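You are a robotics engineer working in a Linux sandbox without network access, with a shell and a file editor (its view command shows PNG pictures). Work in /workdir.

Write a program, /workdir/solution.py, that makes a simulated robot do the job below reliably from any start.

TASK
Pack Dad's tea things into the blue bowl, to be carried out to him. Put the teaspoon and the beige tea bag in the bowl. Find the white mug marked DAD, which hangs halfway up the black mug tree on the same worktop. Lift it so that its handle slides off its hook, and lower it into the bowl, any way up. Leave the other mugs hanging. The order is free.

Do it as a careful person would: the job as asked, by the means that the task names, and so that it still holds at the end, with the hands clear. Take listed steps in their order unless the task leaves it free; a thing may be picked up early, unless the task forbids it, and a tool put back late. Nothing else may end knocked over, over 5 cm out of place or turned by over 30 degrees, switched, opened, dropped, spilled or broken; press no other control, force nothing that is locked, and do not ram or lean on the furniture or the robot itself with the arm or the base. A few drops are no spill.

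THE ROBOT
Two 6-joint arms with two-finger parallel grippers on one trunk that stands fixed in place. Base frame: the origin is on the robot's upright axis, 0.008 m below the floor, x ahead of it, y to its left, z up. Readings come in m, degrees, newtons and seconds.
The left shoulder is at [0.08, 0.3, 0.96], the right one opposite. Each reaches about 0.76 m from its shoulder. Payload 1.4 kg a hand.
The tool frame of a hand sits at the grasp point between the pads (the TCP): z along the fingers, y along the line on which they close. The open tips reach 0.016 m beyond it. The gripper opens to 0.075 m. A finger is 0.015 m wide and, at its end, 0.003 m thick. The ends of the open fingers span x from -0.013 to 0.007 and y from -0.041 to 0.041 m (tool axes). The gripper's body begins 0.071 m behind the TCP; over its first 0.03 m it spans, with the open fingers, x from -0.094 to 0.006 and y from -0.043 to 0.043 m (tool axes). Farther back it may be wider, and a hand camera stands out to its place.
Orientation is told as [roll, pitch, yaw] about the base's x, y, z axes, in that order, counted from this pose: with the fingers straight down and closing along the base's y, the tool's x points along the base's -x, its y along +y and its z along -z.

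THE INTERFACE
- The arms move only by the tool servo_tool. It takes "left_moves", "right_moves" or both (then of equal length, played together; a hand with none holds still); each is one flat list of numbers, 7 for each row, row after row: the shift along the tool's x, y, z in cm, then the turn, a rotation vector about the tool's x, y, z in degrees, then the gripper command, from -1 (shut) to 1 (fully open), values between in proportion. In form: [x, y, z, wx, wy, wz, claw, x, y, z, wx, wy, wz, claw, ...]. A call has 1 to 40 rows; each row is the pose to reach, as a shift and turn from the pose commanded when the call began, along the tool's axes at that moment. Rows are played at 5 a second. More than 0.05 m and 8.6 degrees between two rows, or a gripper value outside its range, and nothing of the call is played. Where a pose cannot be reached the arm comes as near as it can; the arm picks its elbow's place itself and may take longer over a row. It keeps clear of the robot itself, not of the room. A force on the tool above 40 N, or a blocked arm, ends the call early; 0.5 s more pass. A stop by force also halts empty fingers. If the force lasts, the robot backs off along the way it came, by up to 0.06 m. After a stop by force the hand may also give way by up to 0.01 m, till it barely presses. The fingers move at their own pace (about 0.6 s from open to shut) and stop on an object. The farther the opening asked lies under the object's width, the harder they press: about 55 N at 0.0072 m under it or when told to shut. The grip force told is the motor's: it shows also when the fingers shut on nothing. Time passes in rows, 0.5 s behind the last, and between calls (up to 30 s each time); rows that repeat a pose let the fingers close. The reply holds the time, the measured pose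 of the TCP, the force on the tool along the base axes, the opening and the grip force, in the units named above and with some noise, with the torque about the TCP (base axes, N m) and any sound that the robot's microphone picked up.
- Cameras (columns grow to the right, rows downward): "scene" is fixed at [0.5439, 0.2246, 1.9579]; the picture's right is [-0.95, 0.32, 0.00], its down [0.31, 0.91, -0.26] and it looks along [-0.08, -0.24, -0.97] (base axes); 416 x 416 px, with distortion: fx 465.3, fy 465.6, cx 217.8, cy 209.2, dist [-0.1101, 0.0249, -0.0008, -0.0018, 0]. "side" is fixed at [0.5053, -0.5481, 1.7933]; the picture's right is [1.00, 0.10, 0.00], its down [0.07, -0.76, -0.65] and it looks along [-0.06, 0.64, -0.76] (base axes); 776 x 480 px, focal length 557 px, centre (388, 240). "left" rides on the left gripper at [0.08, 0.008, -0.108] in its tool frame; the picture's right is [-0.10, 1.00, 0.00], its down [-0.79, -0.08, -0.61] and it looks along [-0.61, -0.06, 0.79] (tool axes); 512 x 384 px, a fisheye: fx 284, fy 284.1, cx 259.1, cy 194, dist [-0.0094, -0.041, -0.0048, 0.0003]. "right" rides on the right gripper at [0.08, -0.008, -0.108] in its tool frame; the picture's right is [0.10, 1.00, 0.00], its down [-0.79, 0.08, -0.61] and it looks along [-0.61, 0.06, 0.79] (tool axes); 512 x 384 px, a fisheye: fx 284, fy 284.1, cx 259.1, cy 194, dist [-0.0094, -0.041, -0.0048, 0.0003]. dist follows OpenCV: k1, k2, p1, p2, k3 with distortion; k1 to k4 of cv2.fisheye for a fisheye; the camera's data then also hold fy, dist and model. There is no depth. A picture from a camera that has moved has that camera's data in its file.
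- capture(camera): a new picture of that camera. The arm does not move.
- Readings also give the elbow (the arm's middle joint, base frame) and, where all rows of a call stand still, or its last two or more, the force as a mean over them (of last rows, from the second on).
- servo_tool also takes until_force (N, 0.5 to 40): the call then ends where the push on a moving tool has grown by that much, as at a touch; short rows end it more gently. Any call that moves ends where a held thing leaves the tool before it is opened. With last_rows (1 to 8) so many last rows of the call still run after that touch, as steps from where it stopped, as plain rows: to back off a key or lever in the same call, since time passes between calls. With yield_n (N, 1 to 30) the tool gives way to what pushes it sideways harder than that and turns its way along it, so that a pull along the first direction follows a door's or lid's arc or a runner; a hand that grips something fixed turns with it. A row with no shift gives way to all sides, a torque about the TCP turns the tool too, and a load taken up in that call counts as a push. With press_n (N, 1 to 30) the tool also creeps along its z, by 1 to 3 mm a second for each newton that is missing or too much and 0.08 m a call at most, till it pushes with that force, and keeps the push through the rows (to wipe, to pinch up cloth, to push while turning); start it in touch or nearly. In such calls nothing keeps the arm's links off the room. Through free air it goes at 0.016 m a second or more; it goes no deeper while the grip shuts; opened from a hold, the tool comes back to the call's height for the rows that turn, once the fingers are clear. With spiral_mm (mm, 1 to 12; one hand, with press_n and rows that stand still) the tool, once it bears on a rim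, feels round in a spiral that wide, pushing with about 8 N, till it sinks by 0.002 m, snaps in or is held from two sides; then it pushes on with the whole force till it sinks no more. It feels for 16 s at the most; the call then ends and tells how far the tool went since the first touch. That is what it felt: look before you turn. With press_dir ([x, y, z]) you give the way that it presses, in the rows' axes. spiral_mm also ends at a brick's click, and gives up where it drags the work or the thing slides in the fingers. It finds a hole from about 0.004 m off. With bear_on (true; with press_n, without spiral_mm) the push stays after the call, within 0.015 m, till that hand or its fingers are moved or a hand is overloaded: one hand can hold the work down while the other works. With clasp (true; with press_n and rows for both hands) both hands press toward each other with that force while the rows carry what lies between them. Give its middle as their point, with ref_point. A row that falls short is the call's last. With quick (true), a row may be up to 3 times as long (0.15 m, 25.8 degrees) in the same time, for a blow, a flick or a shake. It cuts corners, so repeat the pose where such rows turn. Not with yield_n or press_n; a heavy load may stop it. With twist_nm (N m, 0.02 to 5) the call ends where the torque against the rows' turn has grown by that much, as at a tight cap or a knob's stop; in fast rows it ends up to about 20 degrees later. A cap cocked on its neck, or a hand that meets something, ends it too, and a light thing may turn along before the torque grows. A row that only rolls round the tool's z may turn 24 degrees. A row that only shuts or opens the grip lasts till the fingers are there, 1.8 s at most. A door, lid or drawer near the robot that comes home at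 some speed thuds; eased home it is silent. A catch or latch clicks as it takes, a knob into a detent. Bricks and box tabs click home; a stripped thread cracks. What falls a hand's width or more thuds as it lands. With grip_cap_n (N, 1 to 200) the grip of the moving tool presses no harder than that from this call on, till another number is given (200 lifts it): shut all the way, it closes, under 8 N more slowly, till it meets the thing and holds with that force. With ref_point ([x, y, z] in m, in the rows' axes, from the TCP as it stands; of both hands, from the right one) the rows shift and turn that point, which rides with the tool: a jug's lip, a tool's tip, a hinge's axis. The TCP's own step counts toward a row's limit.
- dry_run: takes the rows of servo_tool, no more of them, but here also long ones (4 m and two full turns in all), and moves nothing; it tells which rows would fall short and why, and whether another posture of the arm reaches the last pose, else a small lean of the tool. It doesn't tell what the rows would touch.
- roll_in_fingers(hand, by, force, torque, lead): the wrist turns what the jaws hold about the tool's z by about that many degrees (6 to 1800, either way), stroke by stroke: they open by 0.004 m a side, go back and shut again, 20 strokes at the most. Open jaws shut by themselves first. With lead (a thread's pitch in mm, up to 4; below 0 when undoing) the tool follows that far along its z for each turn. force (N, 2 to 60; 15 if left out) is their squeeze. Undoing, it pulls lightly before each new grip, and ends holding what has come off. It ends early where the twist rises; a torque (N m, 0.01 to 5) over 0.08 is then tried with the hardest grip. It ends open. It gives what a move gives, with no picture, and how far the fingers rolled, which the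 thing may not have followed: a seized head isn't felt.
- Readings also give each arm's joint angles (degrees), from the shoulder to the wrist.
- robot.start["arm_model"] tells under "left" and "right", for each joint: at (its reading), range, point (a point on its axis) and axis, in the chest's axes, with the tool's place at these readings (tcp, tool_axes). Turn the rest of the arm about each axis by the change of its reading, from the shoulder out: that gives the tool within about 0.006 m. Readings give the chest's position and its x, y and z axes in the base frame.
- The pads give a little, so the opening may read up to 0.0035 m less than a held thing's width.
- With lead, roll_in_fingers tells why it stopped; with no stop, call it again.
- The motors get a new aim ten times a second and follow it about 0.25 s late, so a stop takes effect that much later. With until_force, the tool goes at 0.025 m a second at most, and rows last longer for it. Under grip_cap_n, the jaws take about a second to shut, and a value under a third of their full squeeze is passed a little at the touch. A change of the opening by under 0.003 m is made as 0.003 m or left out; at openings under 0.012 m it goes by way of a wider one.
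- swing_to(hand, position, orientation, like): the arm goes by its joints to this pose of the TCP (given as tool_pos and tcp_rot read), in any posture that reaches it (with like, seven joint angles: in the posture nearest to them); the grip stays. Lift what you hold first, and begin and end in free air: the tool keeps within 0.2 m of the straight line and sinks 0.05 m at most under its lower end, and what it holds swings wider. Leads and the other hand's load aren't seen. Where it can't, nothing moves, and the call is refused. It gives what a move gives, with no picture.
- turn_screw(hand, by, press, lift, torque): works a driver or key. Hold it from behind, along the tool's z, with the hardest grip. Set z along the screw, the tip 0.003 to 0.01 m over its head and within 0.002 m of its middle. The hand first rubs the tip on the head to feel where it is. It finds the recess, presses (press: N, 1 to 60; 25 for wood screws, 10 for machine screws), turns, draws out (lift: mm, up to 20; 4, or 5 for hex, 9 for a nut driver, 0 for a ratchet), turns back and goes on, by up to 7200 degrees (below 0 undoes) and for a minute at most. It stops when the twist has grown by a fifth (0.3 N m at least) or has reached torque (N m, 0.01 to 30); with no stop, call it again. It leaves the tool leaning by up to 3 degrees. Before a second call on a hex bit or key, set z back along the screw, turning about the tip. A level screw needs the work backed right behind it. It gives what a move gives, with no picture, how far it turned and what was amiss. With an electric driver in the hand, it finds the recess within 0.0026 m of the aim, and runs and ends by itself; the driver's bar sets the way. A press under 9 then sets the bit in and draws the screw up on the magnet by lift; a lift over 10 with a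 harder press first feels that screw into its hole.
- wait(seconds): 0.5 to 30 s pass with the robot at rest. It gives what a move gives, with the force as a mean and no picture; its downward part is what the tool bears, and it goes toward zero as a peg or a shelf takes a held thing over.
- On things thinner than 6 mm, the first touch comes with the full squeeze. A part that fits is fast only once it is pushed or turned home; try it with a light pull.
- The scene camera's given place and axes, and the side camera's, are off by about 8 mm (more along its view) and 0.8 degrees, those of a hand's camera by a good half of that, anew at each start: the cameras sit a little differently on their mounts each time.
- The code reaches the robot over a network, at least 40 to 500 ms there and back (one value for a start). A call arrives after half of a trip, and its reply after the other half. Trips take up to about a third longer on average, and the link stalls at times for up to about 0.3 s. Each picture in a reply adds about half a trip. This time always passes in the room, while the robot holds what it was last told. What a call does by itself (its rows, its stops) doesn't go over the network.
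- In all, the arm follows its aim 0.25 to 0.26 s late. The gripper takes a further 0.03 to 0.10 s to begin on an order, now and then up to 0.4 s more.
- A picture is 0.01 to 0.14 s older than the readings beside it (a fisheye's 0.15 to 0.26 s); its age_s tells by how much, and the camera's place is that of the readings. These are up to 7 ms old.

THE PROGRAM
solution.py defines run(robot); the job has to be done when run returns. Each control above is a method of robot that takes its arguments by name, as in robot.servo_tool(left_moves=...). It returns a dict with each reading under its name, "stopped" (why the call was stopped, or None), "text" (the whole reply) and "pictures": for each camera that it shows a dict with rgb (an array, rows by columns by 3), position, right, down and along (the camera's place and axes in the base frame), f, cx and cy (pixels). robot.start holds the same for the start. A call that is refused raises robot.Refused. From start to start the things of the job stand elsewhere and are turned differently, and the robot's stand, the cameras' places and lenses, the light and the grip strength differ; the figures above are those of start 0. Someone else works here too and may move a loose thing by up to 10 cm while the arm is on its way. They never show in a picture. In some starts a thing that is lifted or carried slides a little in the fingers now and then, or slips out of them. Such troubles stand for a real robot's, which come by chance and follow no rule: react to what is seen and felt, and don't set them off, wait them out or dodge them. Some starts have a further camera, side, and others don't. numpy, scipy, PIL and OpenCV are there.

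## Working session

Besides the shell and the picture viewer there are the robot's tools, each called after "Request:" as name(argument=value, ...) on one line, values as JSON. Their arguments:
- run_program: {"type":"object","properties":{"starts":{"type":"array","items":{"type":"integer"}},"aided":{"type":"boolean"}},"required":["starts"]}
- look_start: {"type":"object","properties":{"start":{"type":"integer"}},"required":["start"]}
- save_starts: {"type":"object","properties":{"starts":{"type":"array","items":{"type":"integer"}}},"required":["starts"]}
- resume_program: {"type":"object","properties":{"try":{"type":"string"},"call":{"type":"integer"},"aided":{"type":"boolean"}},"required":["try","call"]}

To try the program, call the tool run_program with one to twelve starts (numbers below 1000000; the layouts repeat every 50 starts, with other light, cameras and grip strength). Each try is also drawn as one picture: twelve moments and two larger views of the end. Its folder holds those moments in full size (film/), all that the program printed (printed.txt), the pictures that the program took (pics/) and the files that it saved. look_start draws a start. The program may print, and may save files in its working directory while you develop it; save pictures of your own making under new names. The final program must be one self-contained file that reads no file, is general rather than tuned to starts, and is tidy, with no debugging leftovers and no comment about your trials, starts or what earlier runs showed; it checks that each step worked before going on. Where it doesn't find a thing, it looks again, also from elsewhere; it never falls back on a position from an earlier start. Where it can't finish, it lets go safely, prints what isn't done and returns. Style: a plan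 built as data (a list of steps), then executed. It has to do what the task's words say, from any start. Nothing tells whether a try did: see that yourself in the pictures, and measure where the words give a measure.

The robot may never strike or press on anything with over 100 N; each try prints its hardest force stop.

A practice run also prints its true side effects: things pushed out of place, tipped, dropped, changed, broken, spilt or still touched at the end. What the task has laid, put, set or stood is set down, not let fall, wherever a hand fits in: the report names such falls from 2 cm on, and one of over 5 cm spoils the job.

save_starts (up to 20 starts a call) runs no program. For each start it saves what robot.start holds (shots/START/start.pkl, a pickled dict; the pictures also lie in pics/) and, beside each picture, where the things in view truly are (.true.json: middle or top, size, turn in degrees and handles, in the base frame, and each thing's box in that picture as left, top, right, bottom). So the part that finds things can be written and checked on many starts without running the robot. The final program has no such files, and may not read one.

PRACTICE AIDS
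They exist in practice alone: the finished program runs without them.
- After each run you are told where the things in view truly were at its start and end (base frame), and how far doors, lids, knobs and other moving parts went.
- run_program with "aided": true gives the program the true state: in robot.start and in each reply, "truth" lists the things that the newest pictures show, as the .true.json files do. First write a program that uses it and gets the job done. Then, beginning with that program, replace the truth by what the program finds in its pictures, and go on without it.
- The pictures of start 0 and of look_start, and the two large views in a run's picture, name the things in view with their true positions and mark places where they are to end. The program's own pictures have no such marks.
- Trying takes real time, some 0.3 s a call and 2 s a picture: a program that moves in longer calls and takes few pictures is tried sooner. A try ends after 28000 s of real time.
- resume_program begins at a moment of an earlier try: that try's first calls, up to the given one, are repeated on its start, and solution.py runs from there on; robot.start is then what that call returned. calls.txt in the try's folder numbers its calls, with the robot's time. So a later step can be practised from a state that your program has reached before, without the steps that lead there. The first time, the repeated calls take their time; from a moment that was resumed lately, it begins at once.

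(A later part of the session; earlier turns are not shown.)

```bash
cd /workdir && cat src/g_arm.py src/z_debug.py
```

```text
# ------------------------------------------------------------------------------------ motion

STIFFNESS = np.radians([80, 80, 80, 10, 10, 10])            # N m for each degree that a joint trails
FRICTION = np.array([0.19, 0.72, 0.46, 0.36, 0.34, 0.28])   # degrees that a moving joint trails


class Arm:
    """Moves one arm to true poses, making up for its joints' errors, friction and sag."""

    def __init__(self, robot, world, side):
        self.robot, self.world, self.side = robot, world, side
        self.aim = world.reading[side]
        self.opening = FULL_OPENING
        self.sense = np.zeros(6)                # which way each joint last went
        self.bias = np.zeros(6)                 # what each joint has lately fallen short
        self.weight, self.weight_at = 0.0, np.zeros(3)

    def tool(self):
        return self.world.tool(self.side)

    def as_read(self, tool):
        """What the joints would read with the tool truly at this pose."""
        play = twist(self.world.part(self.side + " play"))
        return joints_for(self.side, tool @ inv(play)) - self.world.part(self.side)

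    def sag(self, q):
        """By how much each joint gives way under a load of one newton."""
        tools = links(self.side, q[:, None] + 0.01 * np.eye(7, 6, -1))[-1]
        heights = place(tools, self.weight_at[None])[..., 0, 2]
        return (heights[:, 1:] - heights[:, :1]) / np.radians(0.01) / STIFFNESS

    def shortfall(self, goal):
        """The joints' turns that lead on to a near pose, kept small where the arm is almost straight."""
        weights = (1000, 1000, 1000, 4, 4, 4)
        tools = links(self.side, self.world.joints(self.side) + 0.01 * np.eye(7, 6, -1))[-1]
        slopes = untwist(inv(tools[0]) @ tools[1:]) * weights / 0.01
        return np.linalg.solve(slopes @ slopes.T + np.eye(6), slopes @ (untwist(inv(self.tool()) @ goal) * weights))

    def send(self, aims, **options):
        for part in np.array_split(aims, len(aims) // 31 + 1):
            moves = untwist(inv(self.aim) @ part) * (100, 100, 100, 1, 1, 1)
            rows = np.c_[moves, np.full(len(part), 2 * self.opening / FULL_OPENING - 1)]
            try:
                reply = self.robot.servo_tool(**{f"{self.side}_moves": rows.ravel().tolist()}, **options)
            except self.robot.Refused as refusal:
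                raise Setback(f"the move was refused: {refusal}") from None
            self.world.note(reply)
            self.aim = self.world.reading[self.side] if reply["stopped"] else part[-1]
            if reply["stopped"]:
                raise Setback(reply["stopped"])

    def follow(self, tools, weight=None):
        """Go on from the first pose through the others, a row each, and take up or shed weight."""
        q = self.as_read(tools)
        senses = [self.sense]
        for turn in np.diff(q, axis=0):
            senses.append(np.clip(senses[-1] + turn / 0.1, -1, 1))
        weights = np.linspace(self.weight, self.weight if weight is None else weight, len(q))
        self.sense, self.weight = senses[-1], weights[-1]
        aims = [self.aim]
        for aim in links(self.side, q + self.bias + senses * FRICTION + weights[:, None] * self.sag(q))[-1][1:]:
            distance, angle = apart(aims[-1], aim)
            aims.extend(between(aims[-1], aim, 2 + int(max(distance / 0.045, angle / 8)))[1:])
        self.send(np.array(aims[1:] + aims[-1:]))

    def check_arrival(self, goal, within):
        """Stop pushing if the tool has not come that near to the goal."""
        if apart(self.tool(), goal)[0] > within:
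            self.bias = np.zeros(6)
            self.follow(np.array([self.tool()] * 2))
            raise Setback("the hand does not get to its place")

    def play(self, path, step):
        """Go along a dense path, easing in and out."""
        distance, angle = apart(path[:-1], path[1:])
        run = np.r_[0, np.cumsum(np.maximum(distance / step, angle / 4.5) + 1e-9)]
        s = np.linspace(0, 1, int(1.5 * run[-1]) + 2)
        chosen = np.searchsorted(run, (s - 0.5 * np.sin(2 * np.pi * s) / (2 * np.pi)) * run[-1])
        self.follow(path[np.minimum(chosen, len(path) - 1)])
        self.check_arrival(path[-1], 0.035)

    def travel(self, goal, stop_short=0.0):
        """Go through free air to a pose, or to a point of the way that much before it."""
        carried = [HAND_BALLS, finger_balls(max(self.opening, self.world.width[self.side]))]
        load = self.world.borne_by(self.side)
        carried += [balls(place(inv(self.tool()) @ self.world.pose(name), SKIN[name]), 0) for name in load]
        tools = links(self.side, choose_route(self.world, self.side, goal, np.vstack(carried)))[-1]
        tools = tools[:1 + np.argmax(apart(tools, tools[-1])[0] < stop_short + 1e-6)]
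        if len(tools) > 1:
            self.bias = self.bias / 2
            self.play(tools, 0.022 if load else 0.032)

    def glide(self, goal, step=0.012, within=0.015):
        """Go straight to a pose, and learn from each miss until the tool is within that distance."""
        before = self.bias
        for _ in range(6):
            self.play(between(self.tool(), goal, 60), step)
            self.bias = np.clip(self.bias + 0.7 * self.shortfall(goal), -2.5, 2.5)
            if apart(self.tool(), goal)[0] < within:
                return
        self.bias = before
        self.check_arrival(goal, within + 0.005)

    def lower(self, goal, doubt, push=0.005):
        """Step down until the tool stays push behind, or is doubt under the goal; tell how far over it that is."""
        step = 0.003
        gap = self.tool()[2, 3] - goal[2, 3]
        for height in np.arange(gap - step, -doubt - push - step, -step):
            self.follow(along(Z, (height + step, height)) @ goal)
            before, gap = gap, self.tool()[2, 3] - goal[2, 3]
            if before - gap < step / 2 and gap - height > (push if height < -push else 0.012):
                break
        return gap

    def bear(self, weight):
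        """Take up or shed a load's weight without moving."""
        if weight != self.weight:
            self.bias = np.zeros(6)
            self.follow(np.array([self.tool()] * 8), weight)

    def jaws(self, opening, force=200):
        """Open or shut the fingers, and wait until they stand still."""
        self.opening = opening
        for rows in (5, 3, 3, 3, 3, 3):
            before = self.world.width[self.side]
            self.send(np.array([self.aim] * rows), grip_cap_n=force)
            if abs(self.world.width[self.side] - (opening or before)) < 0.001:
                break




# ---- debugging wrapper
import pickle, traceback, time
np.set_printoptions(precision=3, suppress=True, linewidth=200)
_run = run; _SKIP = ()
class _Rec:
    def __init__(s, r): s.r = r; s.start = r.start; s.Refused = r.Refused; s.log = []; s.truth = None; s.n = 0
    def __getattr__(s, k):
        def f(**kw):
            L = getattr(s.r, k)(**kw); s.log.append((k, kw, L)); s.n += 1
            if k == 'capture': s.truth = L.get('truth')
            if L.get('stopped'): _p('   STOP', L['stopped'])
            if 'sound' in L['text'] or 'heard' in L['text']: print([l for l in L['text'].split('\n') if 'sound' in l or 'heard' in l])
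            return L
        return f
_ims = []
def _overlay(w, view):
    im = np.ascontiguousarray((np.clip(view.image, 0, 1.1) ** .7 / 1.07 * 255).astype('uint8'))
    for n in w.anchor:
        pose = inv(w.eye(view)) @ w.pose(n); o, s = w.outliner(view, n)(pose)
        for q in view.pixels(place(pose, o[s, 0]))[::2]: cv2.circle(im, tuple(int(round(c)) for c in q), 1, (255, 0, 0), -1)
    return cv2.resize(im, (512, 384))
def _wrap(cls, name, after=None, before=None):
    f = getattr(cls, name)
    def g(self, *a, **k):
        if before: before(self, *a, **k)
        r = f(self, *a, **k)
        if after: after(self, r, *a, **k)
        return r
    g.__name__ = name; setattr(cls, name, g)
_tr = []
_om = View.match
def _m(self, *a, **k):
    r = _om(self, *a, **k); self.lastm = r; return r
View.match = _m
_wrap(World, 'track', lambda w, r, v, n: v.lastm.share > .2 and _tr.append(f"{n.replace('tea','').strip()}{ {True:'+',False:'X',None:'.'}[r]}{v.lastm.support:.2f}/{v.lastm.share:.1f}"))
_out = []; _short = []
def _p(*a): _out.append(' '.join(str(x) for x in a))
_print = print
def print(*a): _p(*a); _short.append(f"c{_rob[0].n} " + ' '.join(str(x) for x in a)[-150:].replace('Trying to ','').replace('; the commanded pose is now the measured one','').replace('put the ','').replace(' in the bowl:',':'))
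_rob = []
def _st(j, r, v, wanted):
    w = j.world; s = ''; e0 = 0
    for n, k in (('bowl', 'cereal bowl'), ('tea bag',) * 2, ('teaspoon',) * 2, ('mug',) * 2):
        T = [t for t in getattr(j.robot, 'truth', None) or [] if t['name'] == k]
        if T and n in w.anchor:
            p = place(w.pose(n), np.array({'bowl': (0, 0, .0305), 'mug': (.0185, 0, .046)}.get(n, (0, 0, .0035))))[0]
            e = min((p - t['centre'] for t in T), key=length); s += f" {n[-4:]}{(e*1000).round().astype(int).tolist()}".replace(', ', ',')
    _p(f"  pic{len(_ims)} c{j.robot.n} {v.camera}", *_tr, '|', s, f'dad {j.likeness[:2].round(2)}' if len(w.hooks) == 5 else ''); _tr.clear()
    im = _overlay(w, v); cv2.putText(im, f'{len(_ims)} c{j.robot.n}', (4, 378), 0, .6, (255, 255, 0), 2); _ims.append(im)
    _states[j.robot.n] = dict(eye=w.eye(v), poses={n: w.pose(n) for n in [*w.anchor, *SIDES]}, bearer=dict(w.bearer), width=dict(w.width), mount=dict(w.mount))
_states = {}
_wrap(Job, 'study', _st)
def _snd(a, r, aims, *k):
    L = a.robot.log[-1][2]; h = a.side
    _p(f"     c{a.robot.n} {h[0]} n{len(aims)} at {origin(a.tool())-Z*a.world.height()} miss {((origin(aims[-1])-origin(a.tool()))*1000).round().astype(int)} {apart(aims[-1],a.tool())[1]:.1f} b {a.bias[1:4].round(1)} F {np.round(L[h+'_wrist_force']).astype(int)} w {L[h+'_width']} g {L[h+'_gripper_force']:.0f}")
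_wrap(Arm, 'follow', _snd)
_wrap(Arm, 'jaws', lambda a, r, *k: _snd(a, r, [a.tool()]))
_wrap(Arm, 'lower', lambda a, r, *k, **kw: _info.append(f'gap{r*1000:.0f}'))
_info = []
def _bh2(j, r): _info.append(f"chg{np.mean(np.abs(j.inside - j.contents).max(1) > 0.1):.2f}")
_wrap(Job, 'bowl_has_more', _bh2)
_FAULT = {}
_tv = Arm.travel
def _travel(a, goal, stop_short=0.0):
    load = a.world.borne_by(a.side)
    if load and load[0] in _FAULT:
        _tv(a, goal, _FAULT.pop(load[0])); a.jaws(min(.075, a.world.width[a.side] + .03)); a.opening = 0; raise Setback('FAULT')
    _tv(a, goal, stop_short)
Arm.travel = _travel
def _act(f):
    def g(j, n):
        if n in _SKIP: return
        _p('>', f.__name__, n); r = f(j, n)
        if f.__name__ == 'take': _info.append(f"{n[-3:]}:{j.arm.side[0]} t{np.degrees(np.arccos(-j.grip.at[2,2])):.0f} l{np.degrees(np.arcsin(j.grip.at[2,1])):.0f} s{apart(j.gripped, j.grip.at @ j.grip.hold)[1]:.0f} w{j.world.width[j.arm.side]*1000:.0f}")
        if f.__name__ == 'read_mugs': _info.append(f"dad{j.likeness[:2].round(2)}")
        return r
    return g
PLAN = [s._replace(actions=[(k, _act(f)) for k, f in s.actions]) for s in PLAN]
def run(robot):
    rec = _Rec(robot); _rob[:] = [rec]
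    try: _run(rec)
    except Exception: _p(traceback.format_exc()); _short.append(traceback.format_exc()[-700:])
    finally:
        pickle.dump((robot.start, rec.log), open('log.pkl', 'wb')); pickle.dump(_states, open('states.pkl', 'wb')); open('detail.txt', 'w').write('\n'.join(_out) + '\n')
        ims = _ims + [np.zeros((384, 512, 3), 'uint8')] * (-len(_ims) % 12)
        for k in range(0, len(ims), 12): cv2.imwrite(f'ov{k//12}.jpg', np.vstack([np.hstack(ims[i:i + 4]) for i in range(k, k + 12, 4)])[..., ::-1])
        _print('\n'.join(_short + [' '.join(_info)]))
```

```bash
cd /workdir && cat dev/ov.py; python3 - <<'E'
import cv2,numpy as np
d='runs/025_start204/pics/'
ims=[cv2.imread(d+n+'_left.png') for n in ('102','107','114','122','130')]+[cv2.resize(cv2.imread(d+'131_scene.png')[220:412,60:316],(512,384))]
ims=[cv2.resize(cv2.rotate(i,cv2.ROTATE_180),None,fx=1.25,fy=1.25) for i in ims]
cv2.imwrite('dev/z.jpg',np.vstack([np.hstack(ims[:3]),np.hstack(ims[3:])]))
E
sed -n '/read_mugs/,/take mug/p' runs/025_start204/detail.txt | head -20 | cut -c1-200
```

```text
import sys,cv2,numpy as np
# ov.py RUN pic numbers -> dev/z.jpg
ims=[];run=None
for a in sys.argv[1:]:
    if 'start' in a: run=a; continue
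    n=int(a); s=cv2.imread(f'/workdir/runs/{run}/ov{n//12}.jpg'); r,c=divmod(n%12,4); ims.append(s[r*384:r*384+384,c*512:c*512+512])
k=min(len(ims),3 if len(ims)!=4 else 2)
while len(ims)%k: ims.append(ims[0]*0)
cv2.imwrite('/workdir/dev/z.jpg',np.vstack([np.hstack(ims[i:i+k]) for i in range(0,len(ims),k)]))
> read_mugs mug
> locate mug
  pic26 c79 scene bowl+0.88/1.0 tree+0.84/0.3 room+0.87/0.9 mug+0.95/0.7 spoon+0.81/1.0 |  
> reach mug
     c80 l n16 at [0.526 0.116 0.179] miss [0 0 3] 0.6 b [-0. -0.  0.] F [-4  3 -1] w 0.0413 g 0
  pic27 c81 left bowl+0.84/0.6 tree+0.71/0.6 mug+0.81/0.9 spoon.0.81/0.9 |  
     c82 l n6 at [0.578 0.087 0.173] miss [1 0 3] 0.7 b [-0. -0.  0.] F [-6  3 -1] w 0.0413 g 0
  pic28 c83 left bowl.1.00/0.2 tree+0.65/0.5 mug+0.94/0.9 spoon.0.94/0.9 |  
     c84 l n7 at [0.608 0.08  0.174] miss [1 0 2] 0.3 b [-0. -0.  0.] F [-4  1 -1] w 0.0413 g 0
  pic29 c85 left tree+0.62/0.5 mug+0.86/0.8 spoon.0.86/0.8 |  
     c86 l n9 at [0.637 0.074 0.178] miss [ 0  0 -1] 0.2 b [ 0.  -0.2 -0. ] F [-6  2 -1] w 0.0413 g 0
> take mug
> read_mugs mug
> locate mug
     c117 l n21 at [0.262 0.241 0.211] miss [ 4  4 -4] 1.7 b [-0.4 -0.2 -0. ] F [ 0 -2  1] w 0.04 g 0
  pic35 c118 scene bowl+0.63/1.0 tree.0.20/0.3 room+0.78/0.9 mugX0.28/0.8 spoon+0.78/1.0 |  
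> reach mug
Trying to lower the mug marked DAD into the bowl: found no safe grip on the mug
     c119 l n1 at [0.262 0.241 0.211] miss [0 0 0] 0.0 b [-0.4 -0.2 -0. ] F [-1 -2  3] w 0.04 g 0
> read_mugs mug
```

View /workdir/dev/z.jpg

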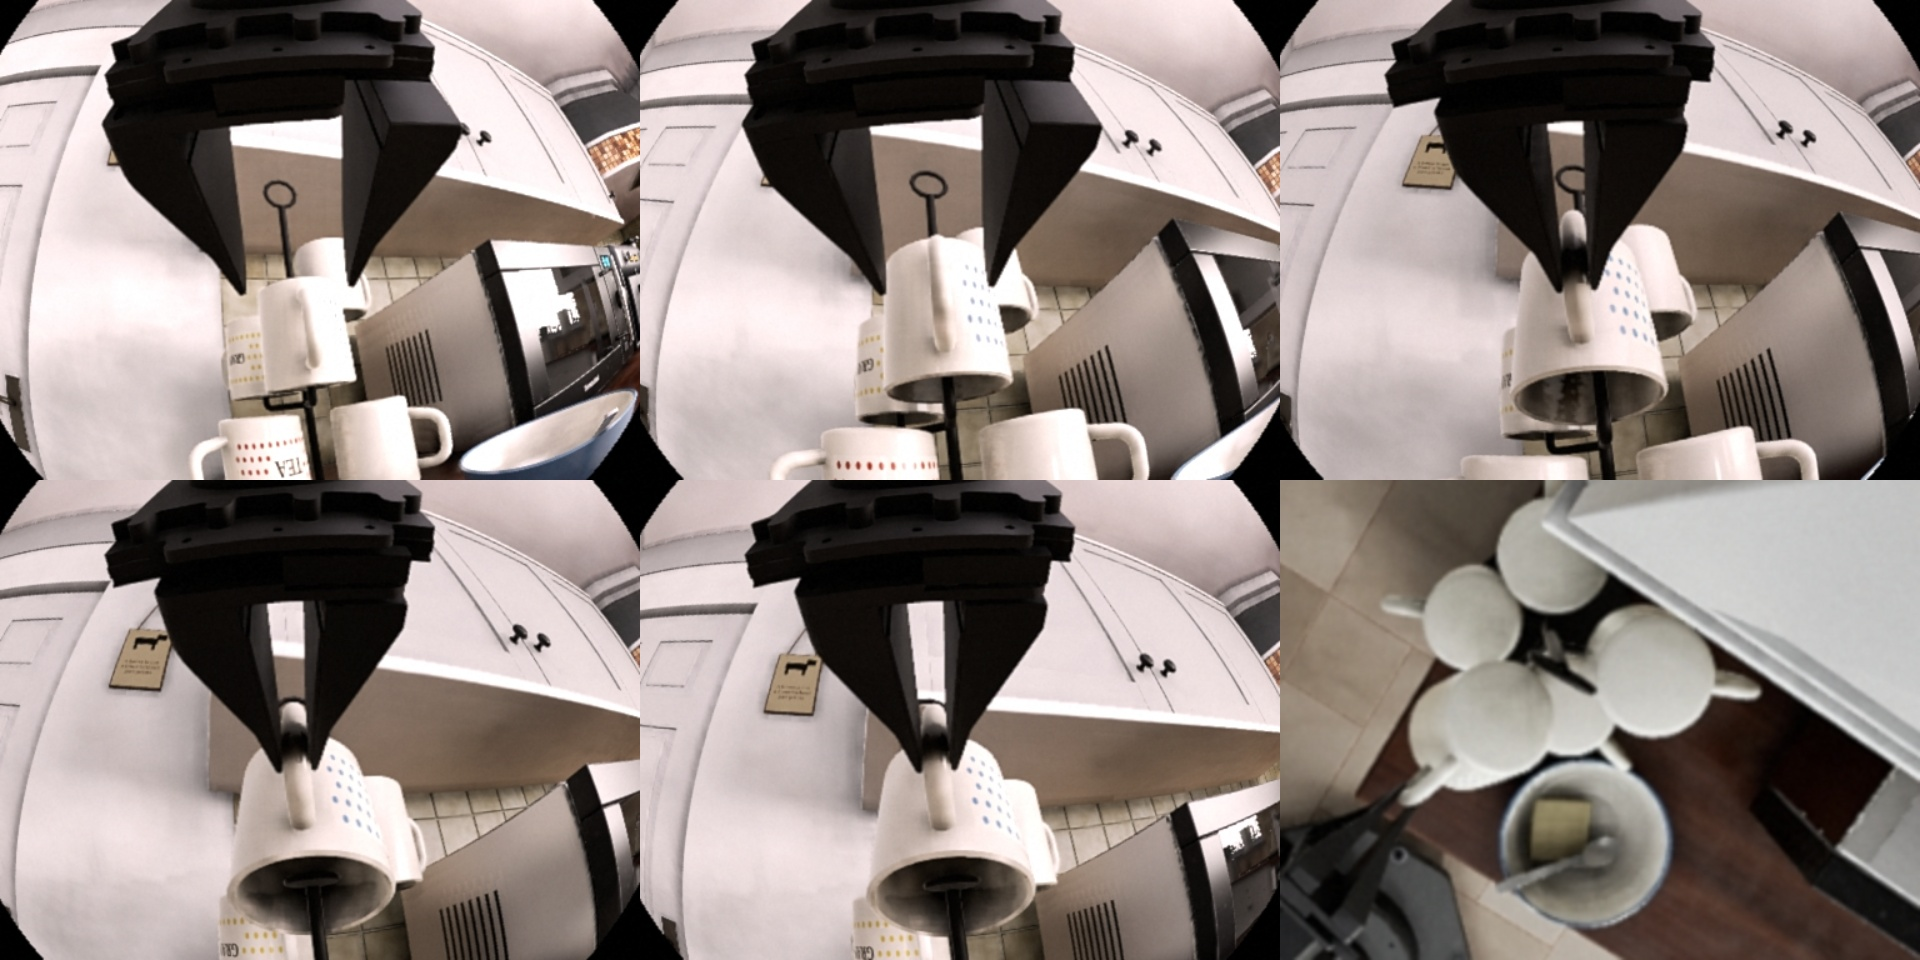

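```bash
cd /workdir && cat src/b_shapes.py src/f_planning.py
```

```text
# ------------------------------------------------------------------------------------ shapes
# An outline is an array (n, 3, 3): for each sample its point, its tangent and the mix of red,
# green and blue that is greater on the inner side of the edge than on the outer. A smaller mix
# asks for a stronger edge.

LIGHTER, DARKER = np.full(3, 1 / 3), np.full(3, -1 / 3)
REDDER, BLUER, BEIGER, GREYER = np.array([(1.0, 0, 0), (-1.5, 0, 1.4), (0.7, 0.7, -0.7), (-0.8, 0.3, 1.0)])

# The bowl stands on its origin.
BOWL_OUTSIDE = lathe([(0.042, 0.003), (0.057, 0.015), (0.066, 0.03), (0.071, 0.045), (0.0755, 0.06)])
BOWL_RIM = lathe([(0.072, 0.06)])
BOWL_WALL = np.array([(0, 0.006), (0.034, 0.006), (0.046, 0.0105), (0.055, 0.0165),
                      (0.064, 0.0305), (0.069, 0.0455), (0.0735, 0.0585)])
BOWL_RADIUS, BOWL_HEIGHT = 0.072, 0.061

# The tea bag and the spoon lie on their origins; the spoon's head is at +x.
BAG_HALF = 0.027
BAG = np.vstack([block((-a, a), (-b, b), (0.001, 0.0065))
                 for a, b in ((BAG_HALF, BAG_HALF - 0.002), (BAG_HALF - 0.002, BAG_HALF))])
SPOON_HEAD = lathe([(1, 0)], 24) * (0.0209, 0.013, 0) + (0.0442, 0, 0.0065)
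SPOON_HANDLE = np.vstack([block([x], (-half, half), (0, 0.0025)) for x, half in ((-0.065, 0.0057), (0.03, 0.0033))])
SPOON_SPINE = np.array([(-0.062, 0, 0), (0.044, 0, 0), (0.063, 0, 0.004)])

# A mug's origin is the middle of its mouth; its bottom is at +z and its handle at +x.
MUG_RADIUS, MUG_HEIGHT, HANDLE_RADIUS = 0.0405, 0.092, 0.005
MUG_BODY = lathe([(MUG_RADIUS, 0), (0.038, 0.088), (0.0368, 0.0908), (0.034, MUG_HEIGHT)])
MUG_MOUTH = lathe([(0.037, 0)])
MUG_HANDLE = np.array([(0.039, 0, 0.017), (0.058, 0, 0.016), (0.0675, 0, 0.021), (0.0715, 0, 0.028),
                       (0.0715, 0, 0.053), (0.0685, 0, 0.0615), (0.06, 0, 0.0685), (0.039, 0, 0.073)])
MUG_MIDDLE = np.array([0, 0, MUG_HEIGHT / 2])

# The mug tree: where a mug hangs on each of its hooks.
HOOKS = [about(Z, bearing) @ shift((0.06, 0, height)) for bearing, height in
         ((165, 0.145), (30, 0.145), (110, 0.03), (230, 0.03), (290, 0.23))]
HALFWAY_HOOKS = (0, 1)

# The furniture, from the worktop's front left corner: x leads inward, y to the left.
WORKTOP = (0, -1.5, -0.038), (0.65, 0, 0)
FURNITURE = [((0.02, -1.5, -0.9), (0.65, 0, -0.038)),          # cabinet
             ((0.175, -0.82, 0), (0.65, -0.295, 0.285)),       # microwave
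             ((0.13, -0.76, 0.03), (0.18, -0.61, 0.26)),       # its handle and dial
             ((0.27, -1.5, 0.47), (0.65, 0.05, 0.62))]         # lower part of the wall cupboard

# A finger's edge as the hand camera sees it, in tool axes with y counted from the pad.
FINGER_EDGE = np.array([(0.0067, 0.0202, -0.045), (0.0067, 0.0162, -0.035), (0.0067, 0.0095, -0.02),
                        (0.0067, 0.0045, 0), (0.0067, 0.002, 0.016), (0.002, 0, 0.016),
                        (-0.0068, 0, 0.012), (-0.0174, 0, 0), (-0.033, 0, -0.024)])
FULL_OPENING = 0.075


def trace(path, eye, colour):
    """An outline along a path, sampled evenly as seen from the eye."""
    steps = length(np.diff(path, axis=0)) / length((path[1:] + path[:-1]) / 2 - eye)
    run = np.r_[0, np.cumsum(steps)]
    at = np.arange(0.5, np.clip(run[-1] / 0.012, 16, 110) // 1)
    at *= run[-1] / len(at)
    i = np.searchsorted(run, at) - 1
    edge = path[i + 1] - path[i]
    points = path[i] + edge * ((at - run[i]) / steps[i])[:, None]
    return np.stack([points, unit(edge), np.broadcast_to(colour, points.shape)], 1)


def rim_of(corners, eye):
    """The closed path that bounds a convex body as seen from the eye."""
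    rays = corners - eye
    ahead = unit(unit(rays).mean(0))
    right = unit(np.cross(ahead, (0.3, 0.5, 0.81)))
    flat = np.c_[rays @ right, rays @ np.cross(ahead, right)] / np.maximum(rays @ ahead, 1e-3)[:, None]
    order = cv2.convexHull(1000 * flat.astype(np.float32), returnPoints=False)[:, 0]
    return corners[np.r_[order, order[0]]]


def silhouette(corners, eye, colour=LIGHTER):
    return trace(rim_of(corners, eye), eye, colour)


def moved(pose, outline):
    return np.stack([place(pose, outline[:, 0]), outline[:, 1] @ pose[:3, :3].T, outline[:, 2]], 1)


def unhidden(outline, eye, distance):
    """The part of an outline that the thing itself does not hide."""
    probes = outline[:, :1] + unit(eye - outline[:, :1]) * np.r_[0.004:0.22:0.008][:, None]
    return outline[distance(probes).min(1) > -0.0015]


def bowl_outline(eye):
    """The blue outside and, from high enough, the edge of the white inside."""
    outside = silhouette(BOWL_OUTSIDE, eye, BLUER)
    if unit(eye - BOWL_HEIGHT * Z)[2] < 0.15:
        return outside[outside[:, 0, 2] > 0.02]
    return np.vstack([silhouette(BOWL_RIM, eye, REDDER), outside[::2]])


def bag_outline(eye):
    return silhouette(BAG, eye, BEIGER)


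def spoon_outline(eye):
    head, handle = silhouette(SPOON_HEAD, eye, GREYER), silhouette(SPOON_HANDLE, eye, GREYER)
    return np.vstack([head[head[:, 0, 0] > 0.026], handle[handle[:, 0, 0] < 0.02]])


def mug_outline(eye):
    """The body, up to the near lip where the dark inside shows, and the handle where it stands out."""
    body, lip = silhouette(MUG_BODY, eye), trace(rim_of(MUG_MOUTH, eye)[::-1], eye, LIGHTER)
    parts = [body] if eye[2] > -0.01 else [body[body[:, 0, 2] > 0.001], lip[lip[:, 0] @ eye > 0]]
    for sign in (1, -1):
        side = trace(MUG_HANDLE[::sign], eye, LIGHTER)
        side[:, 0] += HANDLE_RADIUS * unit(np.cross(side[:, 1], side[:, 0] - eye))
        parts.append(unhidden(side, 2 * side[:, :1] - eye, mug_distance))
    return unhidden(np.vstack(parts), eye, mug_distance)


def tree_outline(eye, hooks):
    mugs = np.vstack([moved(hook, mug_outline(place(inv(hook), eye)[0])) for hook in hooks])
    return unhidden(mugs, eye, lambda points: tree_distance(points, hooks))


def room_outline(eye):
    """The worktop's front and left edges; from beyond an edge its lower side bounds the wood."""
    front = np.linspace((0, -0.7, 0), (0, -0.01, 0), 24) + Z * WORKTOP[0][2] * (eye[0] < 0)
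    left = np.linspace((0.01, 0, 0), (0.35, 0, 0), 12) + Z * WORKTOP[0][2] * (eye[1] > 0)
    return np.vstack([trace(front, eye, DARKER / 3), trace(left, eye, DARKER / 3)])


def fingers_outline(eye):
    edge = FINGER_EDGE + Y * FULL_OPENING / 2
    return np.vstack([trace(edge[::-1], eye, DARKER), trace(edge * (1, -1, 1), eye, DARKER)])


def bowl_distance(points):
    return to_path(radial(points), BOWL_WALL) - 0.003


def bag_distance(points):
    return to_box(points, BAG.min(0), BAG.max(0))


def spoon_distance(points):
    return to_path(points, SPOON_SPINE) - 0.003


def mug_distance(points):
    body = to_cylinder(points, MUG_RADIUS, 0, MUG_HEIGHT) + 0.0025 * np.clip(points[..., 2] / MUG_HEIGHT, 0, 1)
    near = body < 0.08
    body[near] = np.minimum(body[near], to_path(points[near], MUG_HANDLE) - HANDLE_RADIUS)
    return body


def tree_distance(points, hooks):
    nearest = to_cylinder(points, 0.14, 0, 0.42)
    near = nearest < 0.06
    close = points[near]
    parts = [to_cylinder(close, 0.075, 0, 0.008), to_cylinder(close, 0.006, 0, 0.42),
             to_cylinder(close, 0.025, 0.37, 0.42)]
    nearest[near] = np.min(parts + [mug_distance(place(inv(hook), close)) for hook in hooks], 0)
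    return nearest


def room_distance(points):
    return np.min([to_box(points, *box) for box in FURNITURE], 0)


def worktop_distance(points):
    return to_box(points, *WORKTOP)


# ---------------------------------------------------------------------------------- planning

# The jaws' opening before and width after shutting; the thing's pose in the tool's axes; and the
# tool's poses: where it shuts, where it comes from, and by which way it leaves.
Grip = namedtuple("Grip", "opening width hold at hover way_out")

# Ways to pinch a flat thing: spots along it and across the jaws, turns, and the skew and lean that cost 1.
Pinch = namedtuple("Pinch", "opening width cost spots offsets turns skew lean")
PINCHES = {"tea bag": [Pinch(FULL_OPENING, 0.046, 0, [0], (-0.012, 0, 0.012), (0, 90, 180, 270), 6, 2),
                       Pinch(0.064, 0.046, 2, [0], (-0.022, -0.012, 0, 0.02), (0, 90, 180, 270), 3, 2)],
           "teaspoon": [Pinch(0.046, 0.025, 0, [0.044], [0], (0, 180), 18, 4),
                        Pinch(0.026, 0.007, 0.7, (-0.058, -0.04, -0.02, 0), [0], (0, 180), 7, 2)]}

SKIN = {
    "tea bag": BAG,
    "teaspoon": np.vstack([SPOON_HEAD[::3], [(0.044, 0, 0), (0.055, 0, 0.002)],
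                           np.linspace((-0.064, 0, 0), (0.024, 0, 0), 23)]),
    "mug": np.vstack([lathe([(MUG_RADIUS, 0)], 24), lathe([(0.0393, 0.046), (0.038, 0.09)], 12),
                      MUG_HANDLE + X * HANDLE_RADIUS])}
MIDDLE = {"tea bag": 0.003 * Z, "teaspoon": 0.003 * Z, "mug": MUG_MIDDLE}
SLACK = 0.018       # by how much the jaws open to let go
FINGERTIP = np.array([0.001, 0, 0.014])
HOOK_LIFT, SPOON_ROOM = 0.108, 0.011
OVER_RIM = {"tea bag": 0.065, "teaspoon": 0.078, "mug": 0.065}      # how far over its place a thing comes in
BOWL_INSIDE = np.array([(0, 0.009), (0.032, 0.009), (0.045, 0.013), (0.053, 0.018), (0.062, 0.031),
                        (0.067, 0.046), (0.071, BOWL_HEIGHT)])


def short_of(wanted, value, scale):
    return (np.maximum(wanted - value, 0) / scale) ** 2


def reach_cost(side, tools):
    room = joint_room(joints_for(side, tools))
    return np.where(room > 0, short_of(12, room, 10), np.inf)


def clearance(world, side, q, carried, skip=()):
    centres, radii = arm_balls(side, q, carried)
    return (world.distance(centres, (side, *skip)) - radii).min(-1)


def crowding(world, side, tools, opening, skip, load=np.zeros((0, 3))):
    """The cost of tool poses for how near they come to anything; fingers and load may touch what is in skip."""
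    fingers = world.distance(place(tools, np.vstack([finger_balls(opening)[:, :3], load])), (side, *skip)).min(-1)
    rest = clearance(world, side, joints_for(side, tools), HAND_BALLS, world.borne_by(side))
    cost = short_of(0.012, fingers, 0.007) + short_of(0.02, rest, 0.01)
    return np.where((fingers > 0.001) & (rest > 0.003), cost, np.inf)


def blindness(world, side, tools, targets, skip=()):
    """The cost of tool poses for how near anything comes to the camera's line of sight."""
    line = np.linspace(targets, origin(tools @ world.mount[side]), 30)[4:]
    return short_of(0.012, world.distance(line, (side, "worktop", *skip)).min(0), 0.006)


def from_edge(world, points):
    """How far points lie inside the worktop's edges."""
    spot = place(inv(world.pose("room")), points)
    return np.minimum(spot[..., 0], -spot[..., 1])


def cheapest(costs, further_cost, count=1, batch=60, limit=3000):
    """The indices and totals of the cheapest entries, once further_cost(indices) is added."""
    order = np.argsort(costs)[:min(limit, np.isfinite(costs).sum())]
    totals = np.full(len(costs), np.inf)
    for first in range(0, len(order), batch):
        if (totals < costs[order[first]]).sum() >= count:
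            break
        chosen = order[first:first + batch]
        totals[chosen] = costs[chosen] + further_cost(chosen)
    best = np.argsort(totals)[:min(count, np.isfinite(totals).sum())]
    return best, totals[best]


def way_from_under(world, name):
    """The shortest shift along the worktop that draws a flat thing clear of whatever overhangs it."""
    ways = lathe([(distance, 0) for distance in np.arange(0, 0.13, 0.01)], 24)
    points = place(shift(ways) @ along(Z, (0.015, 0.03, 0.045))[:, None] @ world.pose(name), SKIN[name])
    room = world.distance(points, (name, "worktop", *SIDES)).min((0, 2))
    return ways[np.argmin(length(ways) / 0.01 + short_of(0.005, room, 0.002))]


def pinches(world, name, pinch):
    """Grips from above on a flat thing, the fingertips on the worktop, and their costs."""
    spot, offset, turn, skew, lean, tilt = combinations(pinch.spots, pinch.offsets, pinch.turns, np.linspace(-2.5, 2.5, 7),
                                                        np.linspace(-3, 3, 7), np.arange(-50, 76, 5.0))
    site = along(X, spot) @ about(Z, turn) @ along(X, offset)
    stance = about(X, lean * pinch.lean) @ about(Y, -tilt) @ FINGERS_DOWN @ shift(-FINGERTIP)
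    fingers = finger_balls(pinch.opening)[:, :3]
    stance = along(Z, -place(stance, fingers)[..., 2].min(-1)) @ stance
    tools = levelled(world.pose(name)) @ site @ about(Z, skew * pinch.skew) @ stance
    costs = pinch.cost + short_of(0, spot, 0.035) + (offset / 0.015) ** 2 + 0.5 * skew**2 + lean**2 + (tilt / 45) ** 2
    tips = place(tools, FINGERTIP + np.outer((-0.5, 0.5), pinch.opening * Y))
    costs += 3 * (from_edge(world, tips).min(1) < 0.003)
    costs += short_of(tilt, 50, 7)      # the camera would see the thing edge-on
    hover = shift(0.025 * (Z - tools[:, :3, 2])) @ tools
    draw = way_from_under(world, name)
    way_out = shift(draw) @ np.stack([along(Z, 0.004) @ tools, hover] if draw.any() else [hover], 1)
    return Grip(pinch.opening, pinch.width, inv(site @ stance), tools, hover, way_out), costs


def handle_grips(world):
    """Grips on the handle of the hanging mug, with the way up and off the hook, and their costs."""
    dip, skew = combinations(np.arange(-10, 41, 5.0), (-10, 0, 10))
    pose = world.pose("mug")
    stance = shift((0.0715, 0, 0.042)) @ about(Z, 180 + skew) @ about(Y, dip - 90) @ FINGERS_DOWN @ shift((0.008, 0, 0.008))
    tools = pose @ stance
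    outward = unit(pose[:3, 0] * (1, 1, 0))
    way = [0.008 * outward + 0.025 * Z, 0.012 * outward + HOOK_LIFT * Z, 0.09 * outward + HOOK_LIFT * Z]
    return (Grip(0.04, 0.012, inv(stance), tools, tools @ along(Z, -0.06), shift(way) @ tools[:, None]),
            (skew / 6) ** 2 + (dip / 50) ** 2)


def placings(name):
    """Poses for a thing in the bowl, before they are brought down onto it."""
    turns = np.arange(0, 360, 15)
    if name == "tea bag":
        turn, pitch, roll, x, y = combinations(turns, *[np.arange(-30, 31, 10)] * 2, *[(-0.01, 0, 0.01)] * 2)
    elif name == "teaspoon":
        turn, pitch, roll, x, y = combinations(turns, (19, 26, 33), np.arange(-45, 46, 15),
                                               (-0.03, -0.022, -0.014), (-0.027, -0.015, 0.015, 0.027))
    else:
        turn, pitch, roll, x, y = combinations(turns, np.arange(-60, 8, 7.5), (-20, -10, 0, 10, 20),
                                               np.arange(-0.024, 0.007, 0.006), np.arange(-0.018, 0.019, 0.006))
    return about(Z, turn) @ shift(np.c_[x, y, 0 * x]) @ about(Y, pitch) @ about(X, roll) @ shift(-MIDDLE[name])


def depth_in_bowl(points, spoon=None):
    """How far each point, in the bowl's axes, lies under its inner surface or under a spoon in it."""
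    depth = np.interp(length(points[..., :2]), *BOWL_INSIDE.T) - points[..., 2]
    if spoon is not None:
        x, y, z = np.moveaxis(place(inv(levelled(spoon)), points), -1, 0)
        over = (np.abs(x) < 0.065 * length(spoon[:2, 0])) & (np.abs(y) < SPOON_ROOM)
        depth = np.maximum(depth, np.where(over, 0.003 + x * spoon[2, 0] / length(spoon[:2, 0]) - z, -1))
    return depth


def settled(spoon):
    """The pose in which a spoon rests at that spot of the bowl."""
    poses = levelled(spoon) @ about(Y, np.arange(-10, 41, 2))
    poses = along(Z, depth_in_bowl(place(poses, SKIN["teaspoon"])).max(-1)) @ poses
    return poses[poses[:, 2, 3].argmin()]


def choose_placing(world, side, name, hold, width):
    """The tool pose that leaves a thing, held at the pose hold, lowest in the bowl, and its cost."""
    bowl = shift(origin(world.pose("bowl")))
    spoon = settled(inv(bowl) @ world.pose("teaspoon")) if world.bearer.get("teaspoon") == "bowl" else None
    poses = placings(name)
    poses = poses[np.isfinite(reach_cost(side, bowl @ along(Z, 0.05) @ poses @ inv(hold)))]
    fingers = place(inv(hold), finger_balls(width + SLACK)[:, :3])
    rest = depth_in_bowl(place(poses, SKIN[name]), spoon).max(-1)
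    raised = np.maximum(rest, depth_in_bowl(place(poses, fingers), spoon).max(-1) + 0.002)
    poses = along(Z, raised) @ poses
    off_centre, height = radial(place(poses, MIDDLE[name][None])[:, 0]).T
    tools = bowl @ poses @ inv(hold)
    above = along(Z, OVER_RIM[name]) @ tools
    costs = (height + raised - rest) / 0.007 + short_of(off_centre, 0.038, 0.006)
    costs += reach_cost(side, tools) + reach_cost(side, above)
    if name == "teaspoon":      # it is least in the mug's way along the bowl's side, its head low
        aside = np.abs(origin(inv(levelled(poses)))[:, 1])
        costs += place(poses, SPOON_SPINE)[:, 1, 2] / 0.005 + short_of(0.027, aside, 0.006)

    def further(i):
        skip = ("bowl", name, *world.borne_by("bowl"))
        return sum(crowding(world, side, t[i], width + SLACK, skip, place(hold, SKIN[name])) for t in (tools, above))

    best, totals = cheapest(costs, further, limit=900)
    return (tools[best[0]], totals[0]) if len(best) else (None, np.inf)


def choose_approach(world, side, name, above):
    """A tool pose level with the one above the bowl, the held thing beside the bowl and the bowl in view."""
    bowl, tool = origin(world.pose("bowl")), world.tool(side)
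    load = place(inv(tool) @ world.pose(name), SKIN[name])
    ways = lathe([(0, 0), (0.12, 0), (0.15, 0), (0.18, 0)], 24)
    tools = shift(ways) @ above
    points = place(tools, load)
    ahead = unit(origin(inv(tools @ world.mount[side]) @ shift(bowl)))[:, 2]
    costs = (reach_cost(side, tools) + apart(tools, tool)[0] / 0.05 + short_of(0.85, ahead, 0.15)
             + short_of(0.11, length((points - bowl)[..., :2]).min(1), 0.018)
             + short_of(0.04, from_edge(world, points), 0.009).mean(1))
    for part in (0.35, 0.7, 1):
        costs += crowding(world, side, shift(part * ways) @ above, world.width[side], [name], load)
    return tools[costs.argmin()]


def choose_grip(world, name, failed):
    """The hand and grip that are the safest to take and to set down in the bowl; failed holds count against."""
    kinds = [handle_grips(world)] if name == "mug" else [pinches(world, name, pinch) for pinch in PINCHES[name]]
    best, lowest = None, np.inf
    for (grips, costs), side in product(kinds, SIDES):
        def further(i):
            tools = np.array([grips.at[i], grips.hover[i], grips.way_out[i, 0]])
            load = place(np.array([grips.at[i], grips.way_out[i, -1]]) @ grips.hold[i], SKIN[name])
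            at, coming, going = crowding(world, side, tools, grips.opening, (name, "worktop"))
            return (at + np.maximum(coming, going)
                    + short_of(0.004, world.distance(load, (name, "worktop", side)).min(2), 0.004).sum(0)
                    + blindness(world, side, grips.at[i], origin(grips.at[i]), [name]))

        costs = costs + reach_cost(side, grips.at) + reach_cost(side, grips.hover) + reach_cost(side, grips.way_out).max(1)
        for hold in failed:
            distance, angle = apart(inv(grips.hold), inv(hold))
            costs += (distance < 0.02) * (0.4 + short_of(20, angle, 25))
        tried = []
        for i, cost in zip(*cheapest(costs, further, count=120)):
            if len(tried) < 8 and all(apart(tool, grips.at[i])[1] > 12 for tool in tried):
                tried.append(grips.at[i])
                cost += choose_placing(world, side, name, grips.hold[i], grips.width)[1] / 2
                if cost < lowest:
                    best, lowest = (side, Grip(*grips[:2], *(poses[i] for poses in grips[2:]))), cost
    if best is None:
        raise Setback(f"found no safe grip on the {name}")
    return best


def choose_retreat(world, side, distance):
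    """A tool pose up and back from the present one."""
    tool = world.tool(side)
    upward, part = combinations(np.linspace(0, 1, 5), (1, 0.7, 0.4))
    ways = distance * part[:, None] * unit(np.outer(upward, Z) - np.outer(1 - upward, tool[:3, 2]))
    tools = shift(np.multiply.outer((0.25, 0.5, 1), ways)) @ tool
    room = clearance(world, side, joints_for(side, tools), np.vstack([HAND_BALLS, finger_balls(world.width[side])]), SKIN)
    costs = short_of(0.012, room, 0.006).sum(0) + reach_cost(side, tools[-1]) + 4 * (upward - 0.5) ** 2 - 4 * part
    return tools[-1, costs.argmin()] if np.isfinite(costs.min()) else tool


def choose_viewpoint(world, side, target, facing, avoid, margin):
    """A tool pose from which the hand's camera sees the target, if it can from the way it is facing."""
    bearing = np.degrees(np.arctan2(*(target - SHOULDER * (1, SIDES[side], 1))[1::-1]))
    swing, tilt, roll, away = combinations(np.arange(-60, 61, 15), np.arange(20, 101, 10), (-45, 0, 45),
                                           (0.2, 0.25, 0.3, 0.37, 0.45, 0.55))
    spot = origin(world.mount[side]) + np.outer(away, unit(np.array([-0.33, 0, 0.94])))
    tools = shift(target) @ about(Z, bearing + swing) @ about(Y, -tilt) @ FINGERS_DOWN @ about(Z, roll) @ shift(-spot)
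    eyes = origin(tools @ world.mount[side])
    costs = (reach_cost(side, tools) + (away / 0.25) ** 2 + (roll / 60) ** 2 + (swing / 70) ** 2
             + 5 * (1 - unit(eyes - target) @ facing))
    for eye in avoid:
        costs += short_of(0.15, length(eyes - eye), 0.05)

    def further(i):
        carried = np.vstack([HAND_BALLS, finger_balls(FULL_OPENING)])
        room = clearance(world, side, joints_for(side, tools[i]), carried)
        return np.where(room > margin, blindness(world, side, tools[i], target), np.inf)

    best, totals = cheapest(costs, further)
    return (tools[best[0]], totals[0]) if len(best) else (None, np.inf)


def choose_route(world, side, goal, carried):
    """Joint angles along a smooth, clear way to the goal; a load is kept over the worktop."""
    start, end = world.joints(side), joints_for(side, goal)
    if joint_room(end) < -4:
        raise Setback("the pose is out of reach")
    load = world.borne_by(side)
    ends = clearance(world, side, np.array([start, end]), carried, load)

    def route(bends, count):
        s = np.linspace(0, 1, count)[:, None]
        return start + s * (end - start) + np.sin(np.pi * s * (1, 2, 3)) @ bends

    def judge(q):
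        tcp = origin(links(side, q)[-1])
        gone = np.c_[np.zeros(len(q)), np.cumsum(length(np.diff(tcp, axis=1)) + length(np.diff(q, axis=1)) / 1500, 1)]
        wanted = np.minimum(0.035, np.minimum(ends[0] + 0.3 * gone, ends[1] + 0.3 * (gone[:, -1:] - gone)))
        room = clearance(world, side, q, carried, load)
        cost = short_of(wanted, room, 0.006) + short_of(min(0, joint_room(start)), joint_room(q), 2)
        rise = [tcp[:, [k], 2] + 1.2 * length((tcp - tcp[:, [k]])[..., :2]) for k in (0, -1)]
        cost += short_of(np.minimum(np.minimum(*rise), world.height() + 0.11), tcp[..., 2], 0.025)
        if load:
            cost += short_of(0.04, from_edge(world, tcp), 0.04)
        return 4 * gone[:, -1] + cost.mean(1), room.min(1)

    rng = np.random.default_rng()
    bends = np.zeros((3, 6))
    size = np.clip(length(end - start) / 4, 4, 25)
    for scale in size * np.geomspace(1, 0.1, 14):
        trials = bends + scale * rng.normal(size=(40, 3, 6)) * [[1], [0.4], [0.2]] * np.linspace(0, 1, 40)[:, None, None]
        bends = trials[np.argmin(judge(route(trials, 20))[0])]
    q = route(bends, 100)
    if judge(q[None])[1][0] < min(0.008, ends.min() - 0.003):
        raise Setback("found no clear way for the arm")
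    return q
```

```bash
cd /workdir && for d in runs/02[345]_*; do echo "$d $(sed -n '/> take mug/,/> carry mug/p' $d/detail.txt | grep -v '^>' | sed -n '3,12p' | sed -E 's/ +c[0-9]+ [lr] n[0-9]+ at \[[^]]* ([0-9.]+) *\] miss (\[[^]]*\]) ([0-9.]+) b \[[^]]*\] F (\[[^]]*\]).*/\1\2/; s/ +pic[0-9]+ c[0-9]+ left (bowl[^ ]* )?(tree[^ ]*)?.*/<\2>/' | tr -s ' ' | tr '\n' ' ')"; done | cut -c6-260
```

```text
023_start107 0.2[-2 -1 2] <tree+0.71/0.4> 0.285[1 1 0] <tree+0.78/0.3> 0.284[0 0 1] <tree+0.75/0.3> 
023_start116 0.209[-1 0 -7] 0.207[ 0 0 -4] <tree+0.79/0.3> 0.285[0 0 1] <tree+0.75/0.3> 0.287[ 0 1 -2] <tree.0.83/0.2> 
023_start119 0.199[-1 -1 4] <tree+0.70/0.4> 0.285[0 1 1] <tree.0.83/0.2> 0.287[ 1 0 -1] <tree.0.74/0.2> 
023_start125 0.198[-2 0 5] 0.2[0 0 3] <tree+0.64/0.4> 0.291[ 1 -2 -5] 0.286[0 1 0] <tree+0.64/0.3> 0.286[1 1 0] <tree.0.61/0.2> 
023_start128 0.206[-1 0 -4] <tree+0.76/0.3> 0.288[-1 0 -2] <tree.0.80/0.2> 0.286[ 0 -2 0] <tree.0.78/0.2> 
023_start132 0.2[-1 0 2] <tree.0.70/0.4> 0.281[ 0 -1 4] <tree.0.64/0.2> 0.286[ 0 0 -2] <tree.0.59/0.2> 
023_start139 0.201[0 0 1] <tree+0.68/0.4> 0.284[0 0 2] <tree+0.66/0.3> 0.291[ 0 -1 -4] <tree.0.60/0.2> 
023_start160 0.202[0 0 0] <tree+0.74/0.4> 0.284[-1 0 2] <tree.0.82/0.2> 0.289[ 1 1 -3] <tree.0.71/0.2> 
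024_start122 0.199[-1 0 4] <tree+0.72/0.4> 0.29[ 1 0 -4] <tree+0.71/0.3> 0.283[-1 1 3] <tree.0.74/0.2> 
024_start123 0.203[ 0 2 -1] <tree+0.74/0.4> 0.289[ 1 1 -4] <tree+0.78/0.3> 0.284[0 1 1] <tree+0.82/0.2> 
024_start126 0.198[0 0 4] <tree+0.67/0.4> 0.287[ 0 -1 -1] <tree.0.69/0.2> 0.286[1 1 0] <tree.0.60/0.2> 
024_start135 0.2[-1 0 2] <tree+0.58/0.4> 0.285[ 0 -1 1] <tree.0.60/0.2> 0.286[0 0 0] <tree.0.61/0.2> 
024_start137 0.197[0 0 5] 0.2[0 1 3] <tree+0.78/0.4> 0.29[ 1 -1 -4] <tree.0.78/0.2> 0.289[-1 -1 -2] <tree.0.73/0.2> 
024_start140 0.203[-1 2 0] <tree+0.66/0.4> 0.289[ 1 2 -4] <tree+0.72/0.3> 0.285[-1 2 1] <tree+0.73/0.3> 
024_start142 0.199[-1 0 4] <tree+0.75/0.4> 0.288[ 1 -2 -2] <tree.0.82/0.2> 0.285[0 2 1] <tree.0.73/0.2> 
024_start143 0.201[1 0 2]  pic30 c92 right tree.0.69/0.4 mug+0.80/0.8 |  0.287[-1 0 -1]  pic31 c94 right tree+0.73/0.3 mug+0.87/0.7 |  0.284[ 0 -1 1]  pic32 c96 right tree+0.79/0.3 mug+0.86/0.7 |  
024_start144 0.203[-2 4 0] <tree+0.75/0.4> 0.286[0 1 0] <tree+0.75/0.3> 0.284[-1 0 2] <tree+0.79/0.3> 
024_start146 0.199[-1 -1 3] <tree+0.75/0.4> 0.285[0 1 0] <tree.0.82/0.2> 0.285[1 0 1] <tree.0.71/0.2> 
024_start147 0.201[-1 -1 1] <tree+0.69/0.4> 0.288[ 0 1 -2] <tree.0.71/0.2> 0.285[0 0 1] <tree.0.73/0.2> 
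024_start148 0.201[0 0 1] <tree+0.74/0.4> 0.283[0 1 2] <tree.0.86/0.2> 0.287[ 0 -1 -2] <tree.0.78/0.2> 
025_start200 0.202[ 0 -1 1] <tree+0.73/0.4> 0.282[-1 0 4] <tree.0.81/0.2> 0.291[ 1 2 -5] 0.287[ 1 -1 -1] <tree.0.74/0.2> 
025_start201 0.203[ 0 -1 0] <tree+0.63/0.3> 0.284[0 0 2] <tree.0.76/0.2> 0.288[ 0 0 -3] <tree.0.66/0.2> 
025_start202 0.198[-1 0 3] <tree+0.67/0.4> 0.283[0 1 2] <tree.0.72/0.2> 0.285[ 1 -1 -1] <tree.0.69/0.2> 
025_start204 0.197[-1 0 4] <tree+0.65/0.4> 0.267[-3 3 17] 0.274[-2 3 11] 0.274[-2 3 10] 0.275[-2 2 10] 0.275[-1 2 10] 0.275[-1 2 9] <> 0.266[-8 1 18] 
025_start205 0.2[0 0 2] <tree+0.63/0.4> 0.283[0 2 2] <tree.0.73/0.2> 0.287[ 0 -2 -1] <tree.0.77/0.2> 
025_start206 0.201[-1 0 2] <tree+0.61/0.5> 0.286[ 0 -2 0] <tree.0.69/0.2> 0.286[1 1 0] <tree.0.77/0.2> 
025_start208 0.198[-2 0 4] <tree+0.74/0.4> 0.287[ 0 0 -2] <tree.0.82/0.2> 0.283[0 0 1] <tree.0.77/0.2> 
025_start209 0.197[ 1 -1 5] 0.202[1 1 1] <tree+0.77/0.4> 0.289[ 1 -2 -4] <tree.0.82/0.2> 0.286[-2 1 0] <tree.0.71/0.2> 
025_start211 0.199[0 0 4] <tree+0.60/0.4> 0.288[ 1 0 -2] <tree.0.73/0.2> 0.287[ 0 1 -1] <tree.0.74/0.2> 
025_start212 0.2[-1 0 2] <tree+0.79/0.4> 0.286[1 0 0] <tree+0.79/0.2> 0.285[-1 -1 -1] <tree.0.80/0.2> 
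025_start213 0.194[-2 0 8] 0.199[-1 0 3] <tree+0.77/0.4> 0.289[ 0 -1 -4] <tree.0.79/0.2> 0.287[ 0 -2 -2] <tree.0.75/0.2> 
025_start214 0.202[-1 0 1] <tree+0.65/0.4> 0.283[0 1 2] <tree.0.75/0.2> 0.287[ 1 0 -2] <tree.0.64/0.2> 
```

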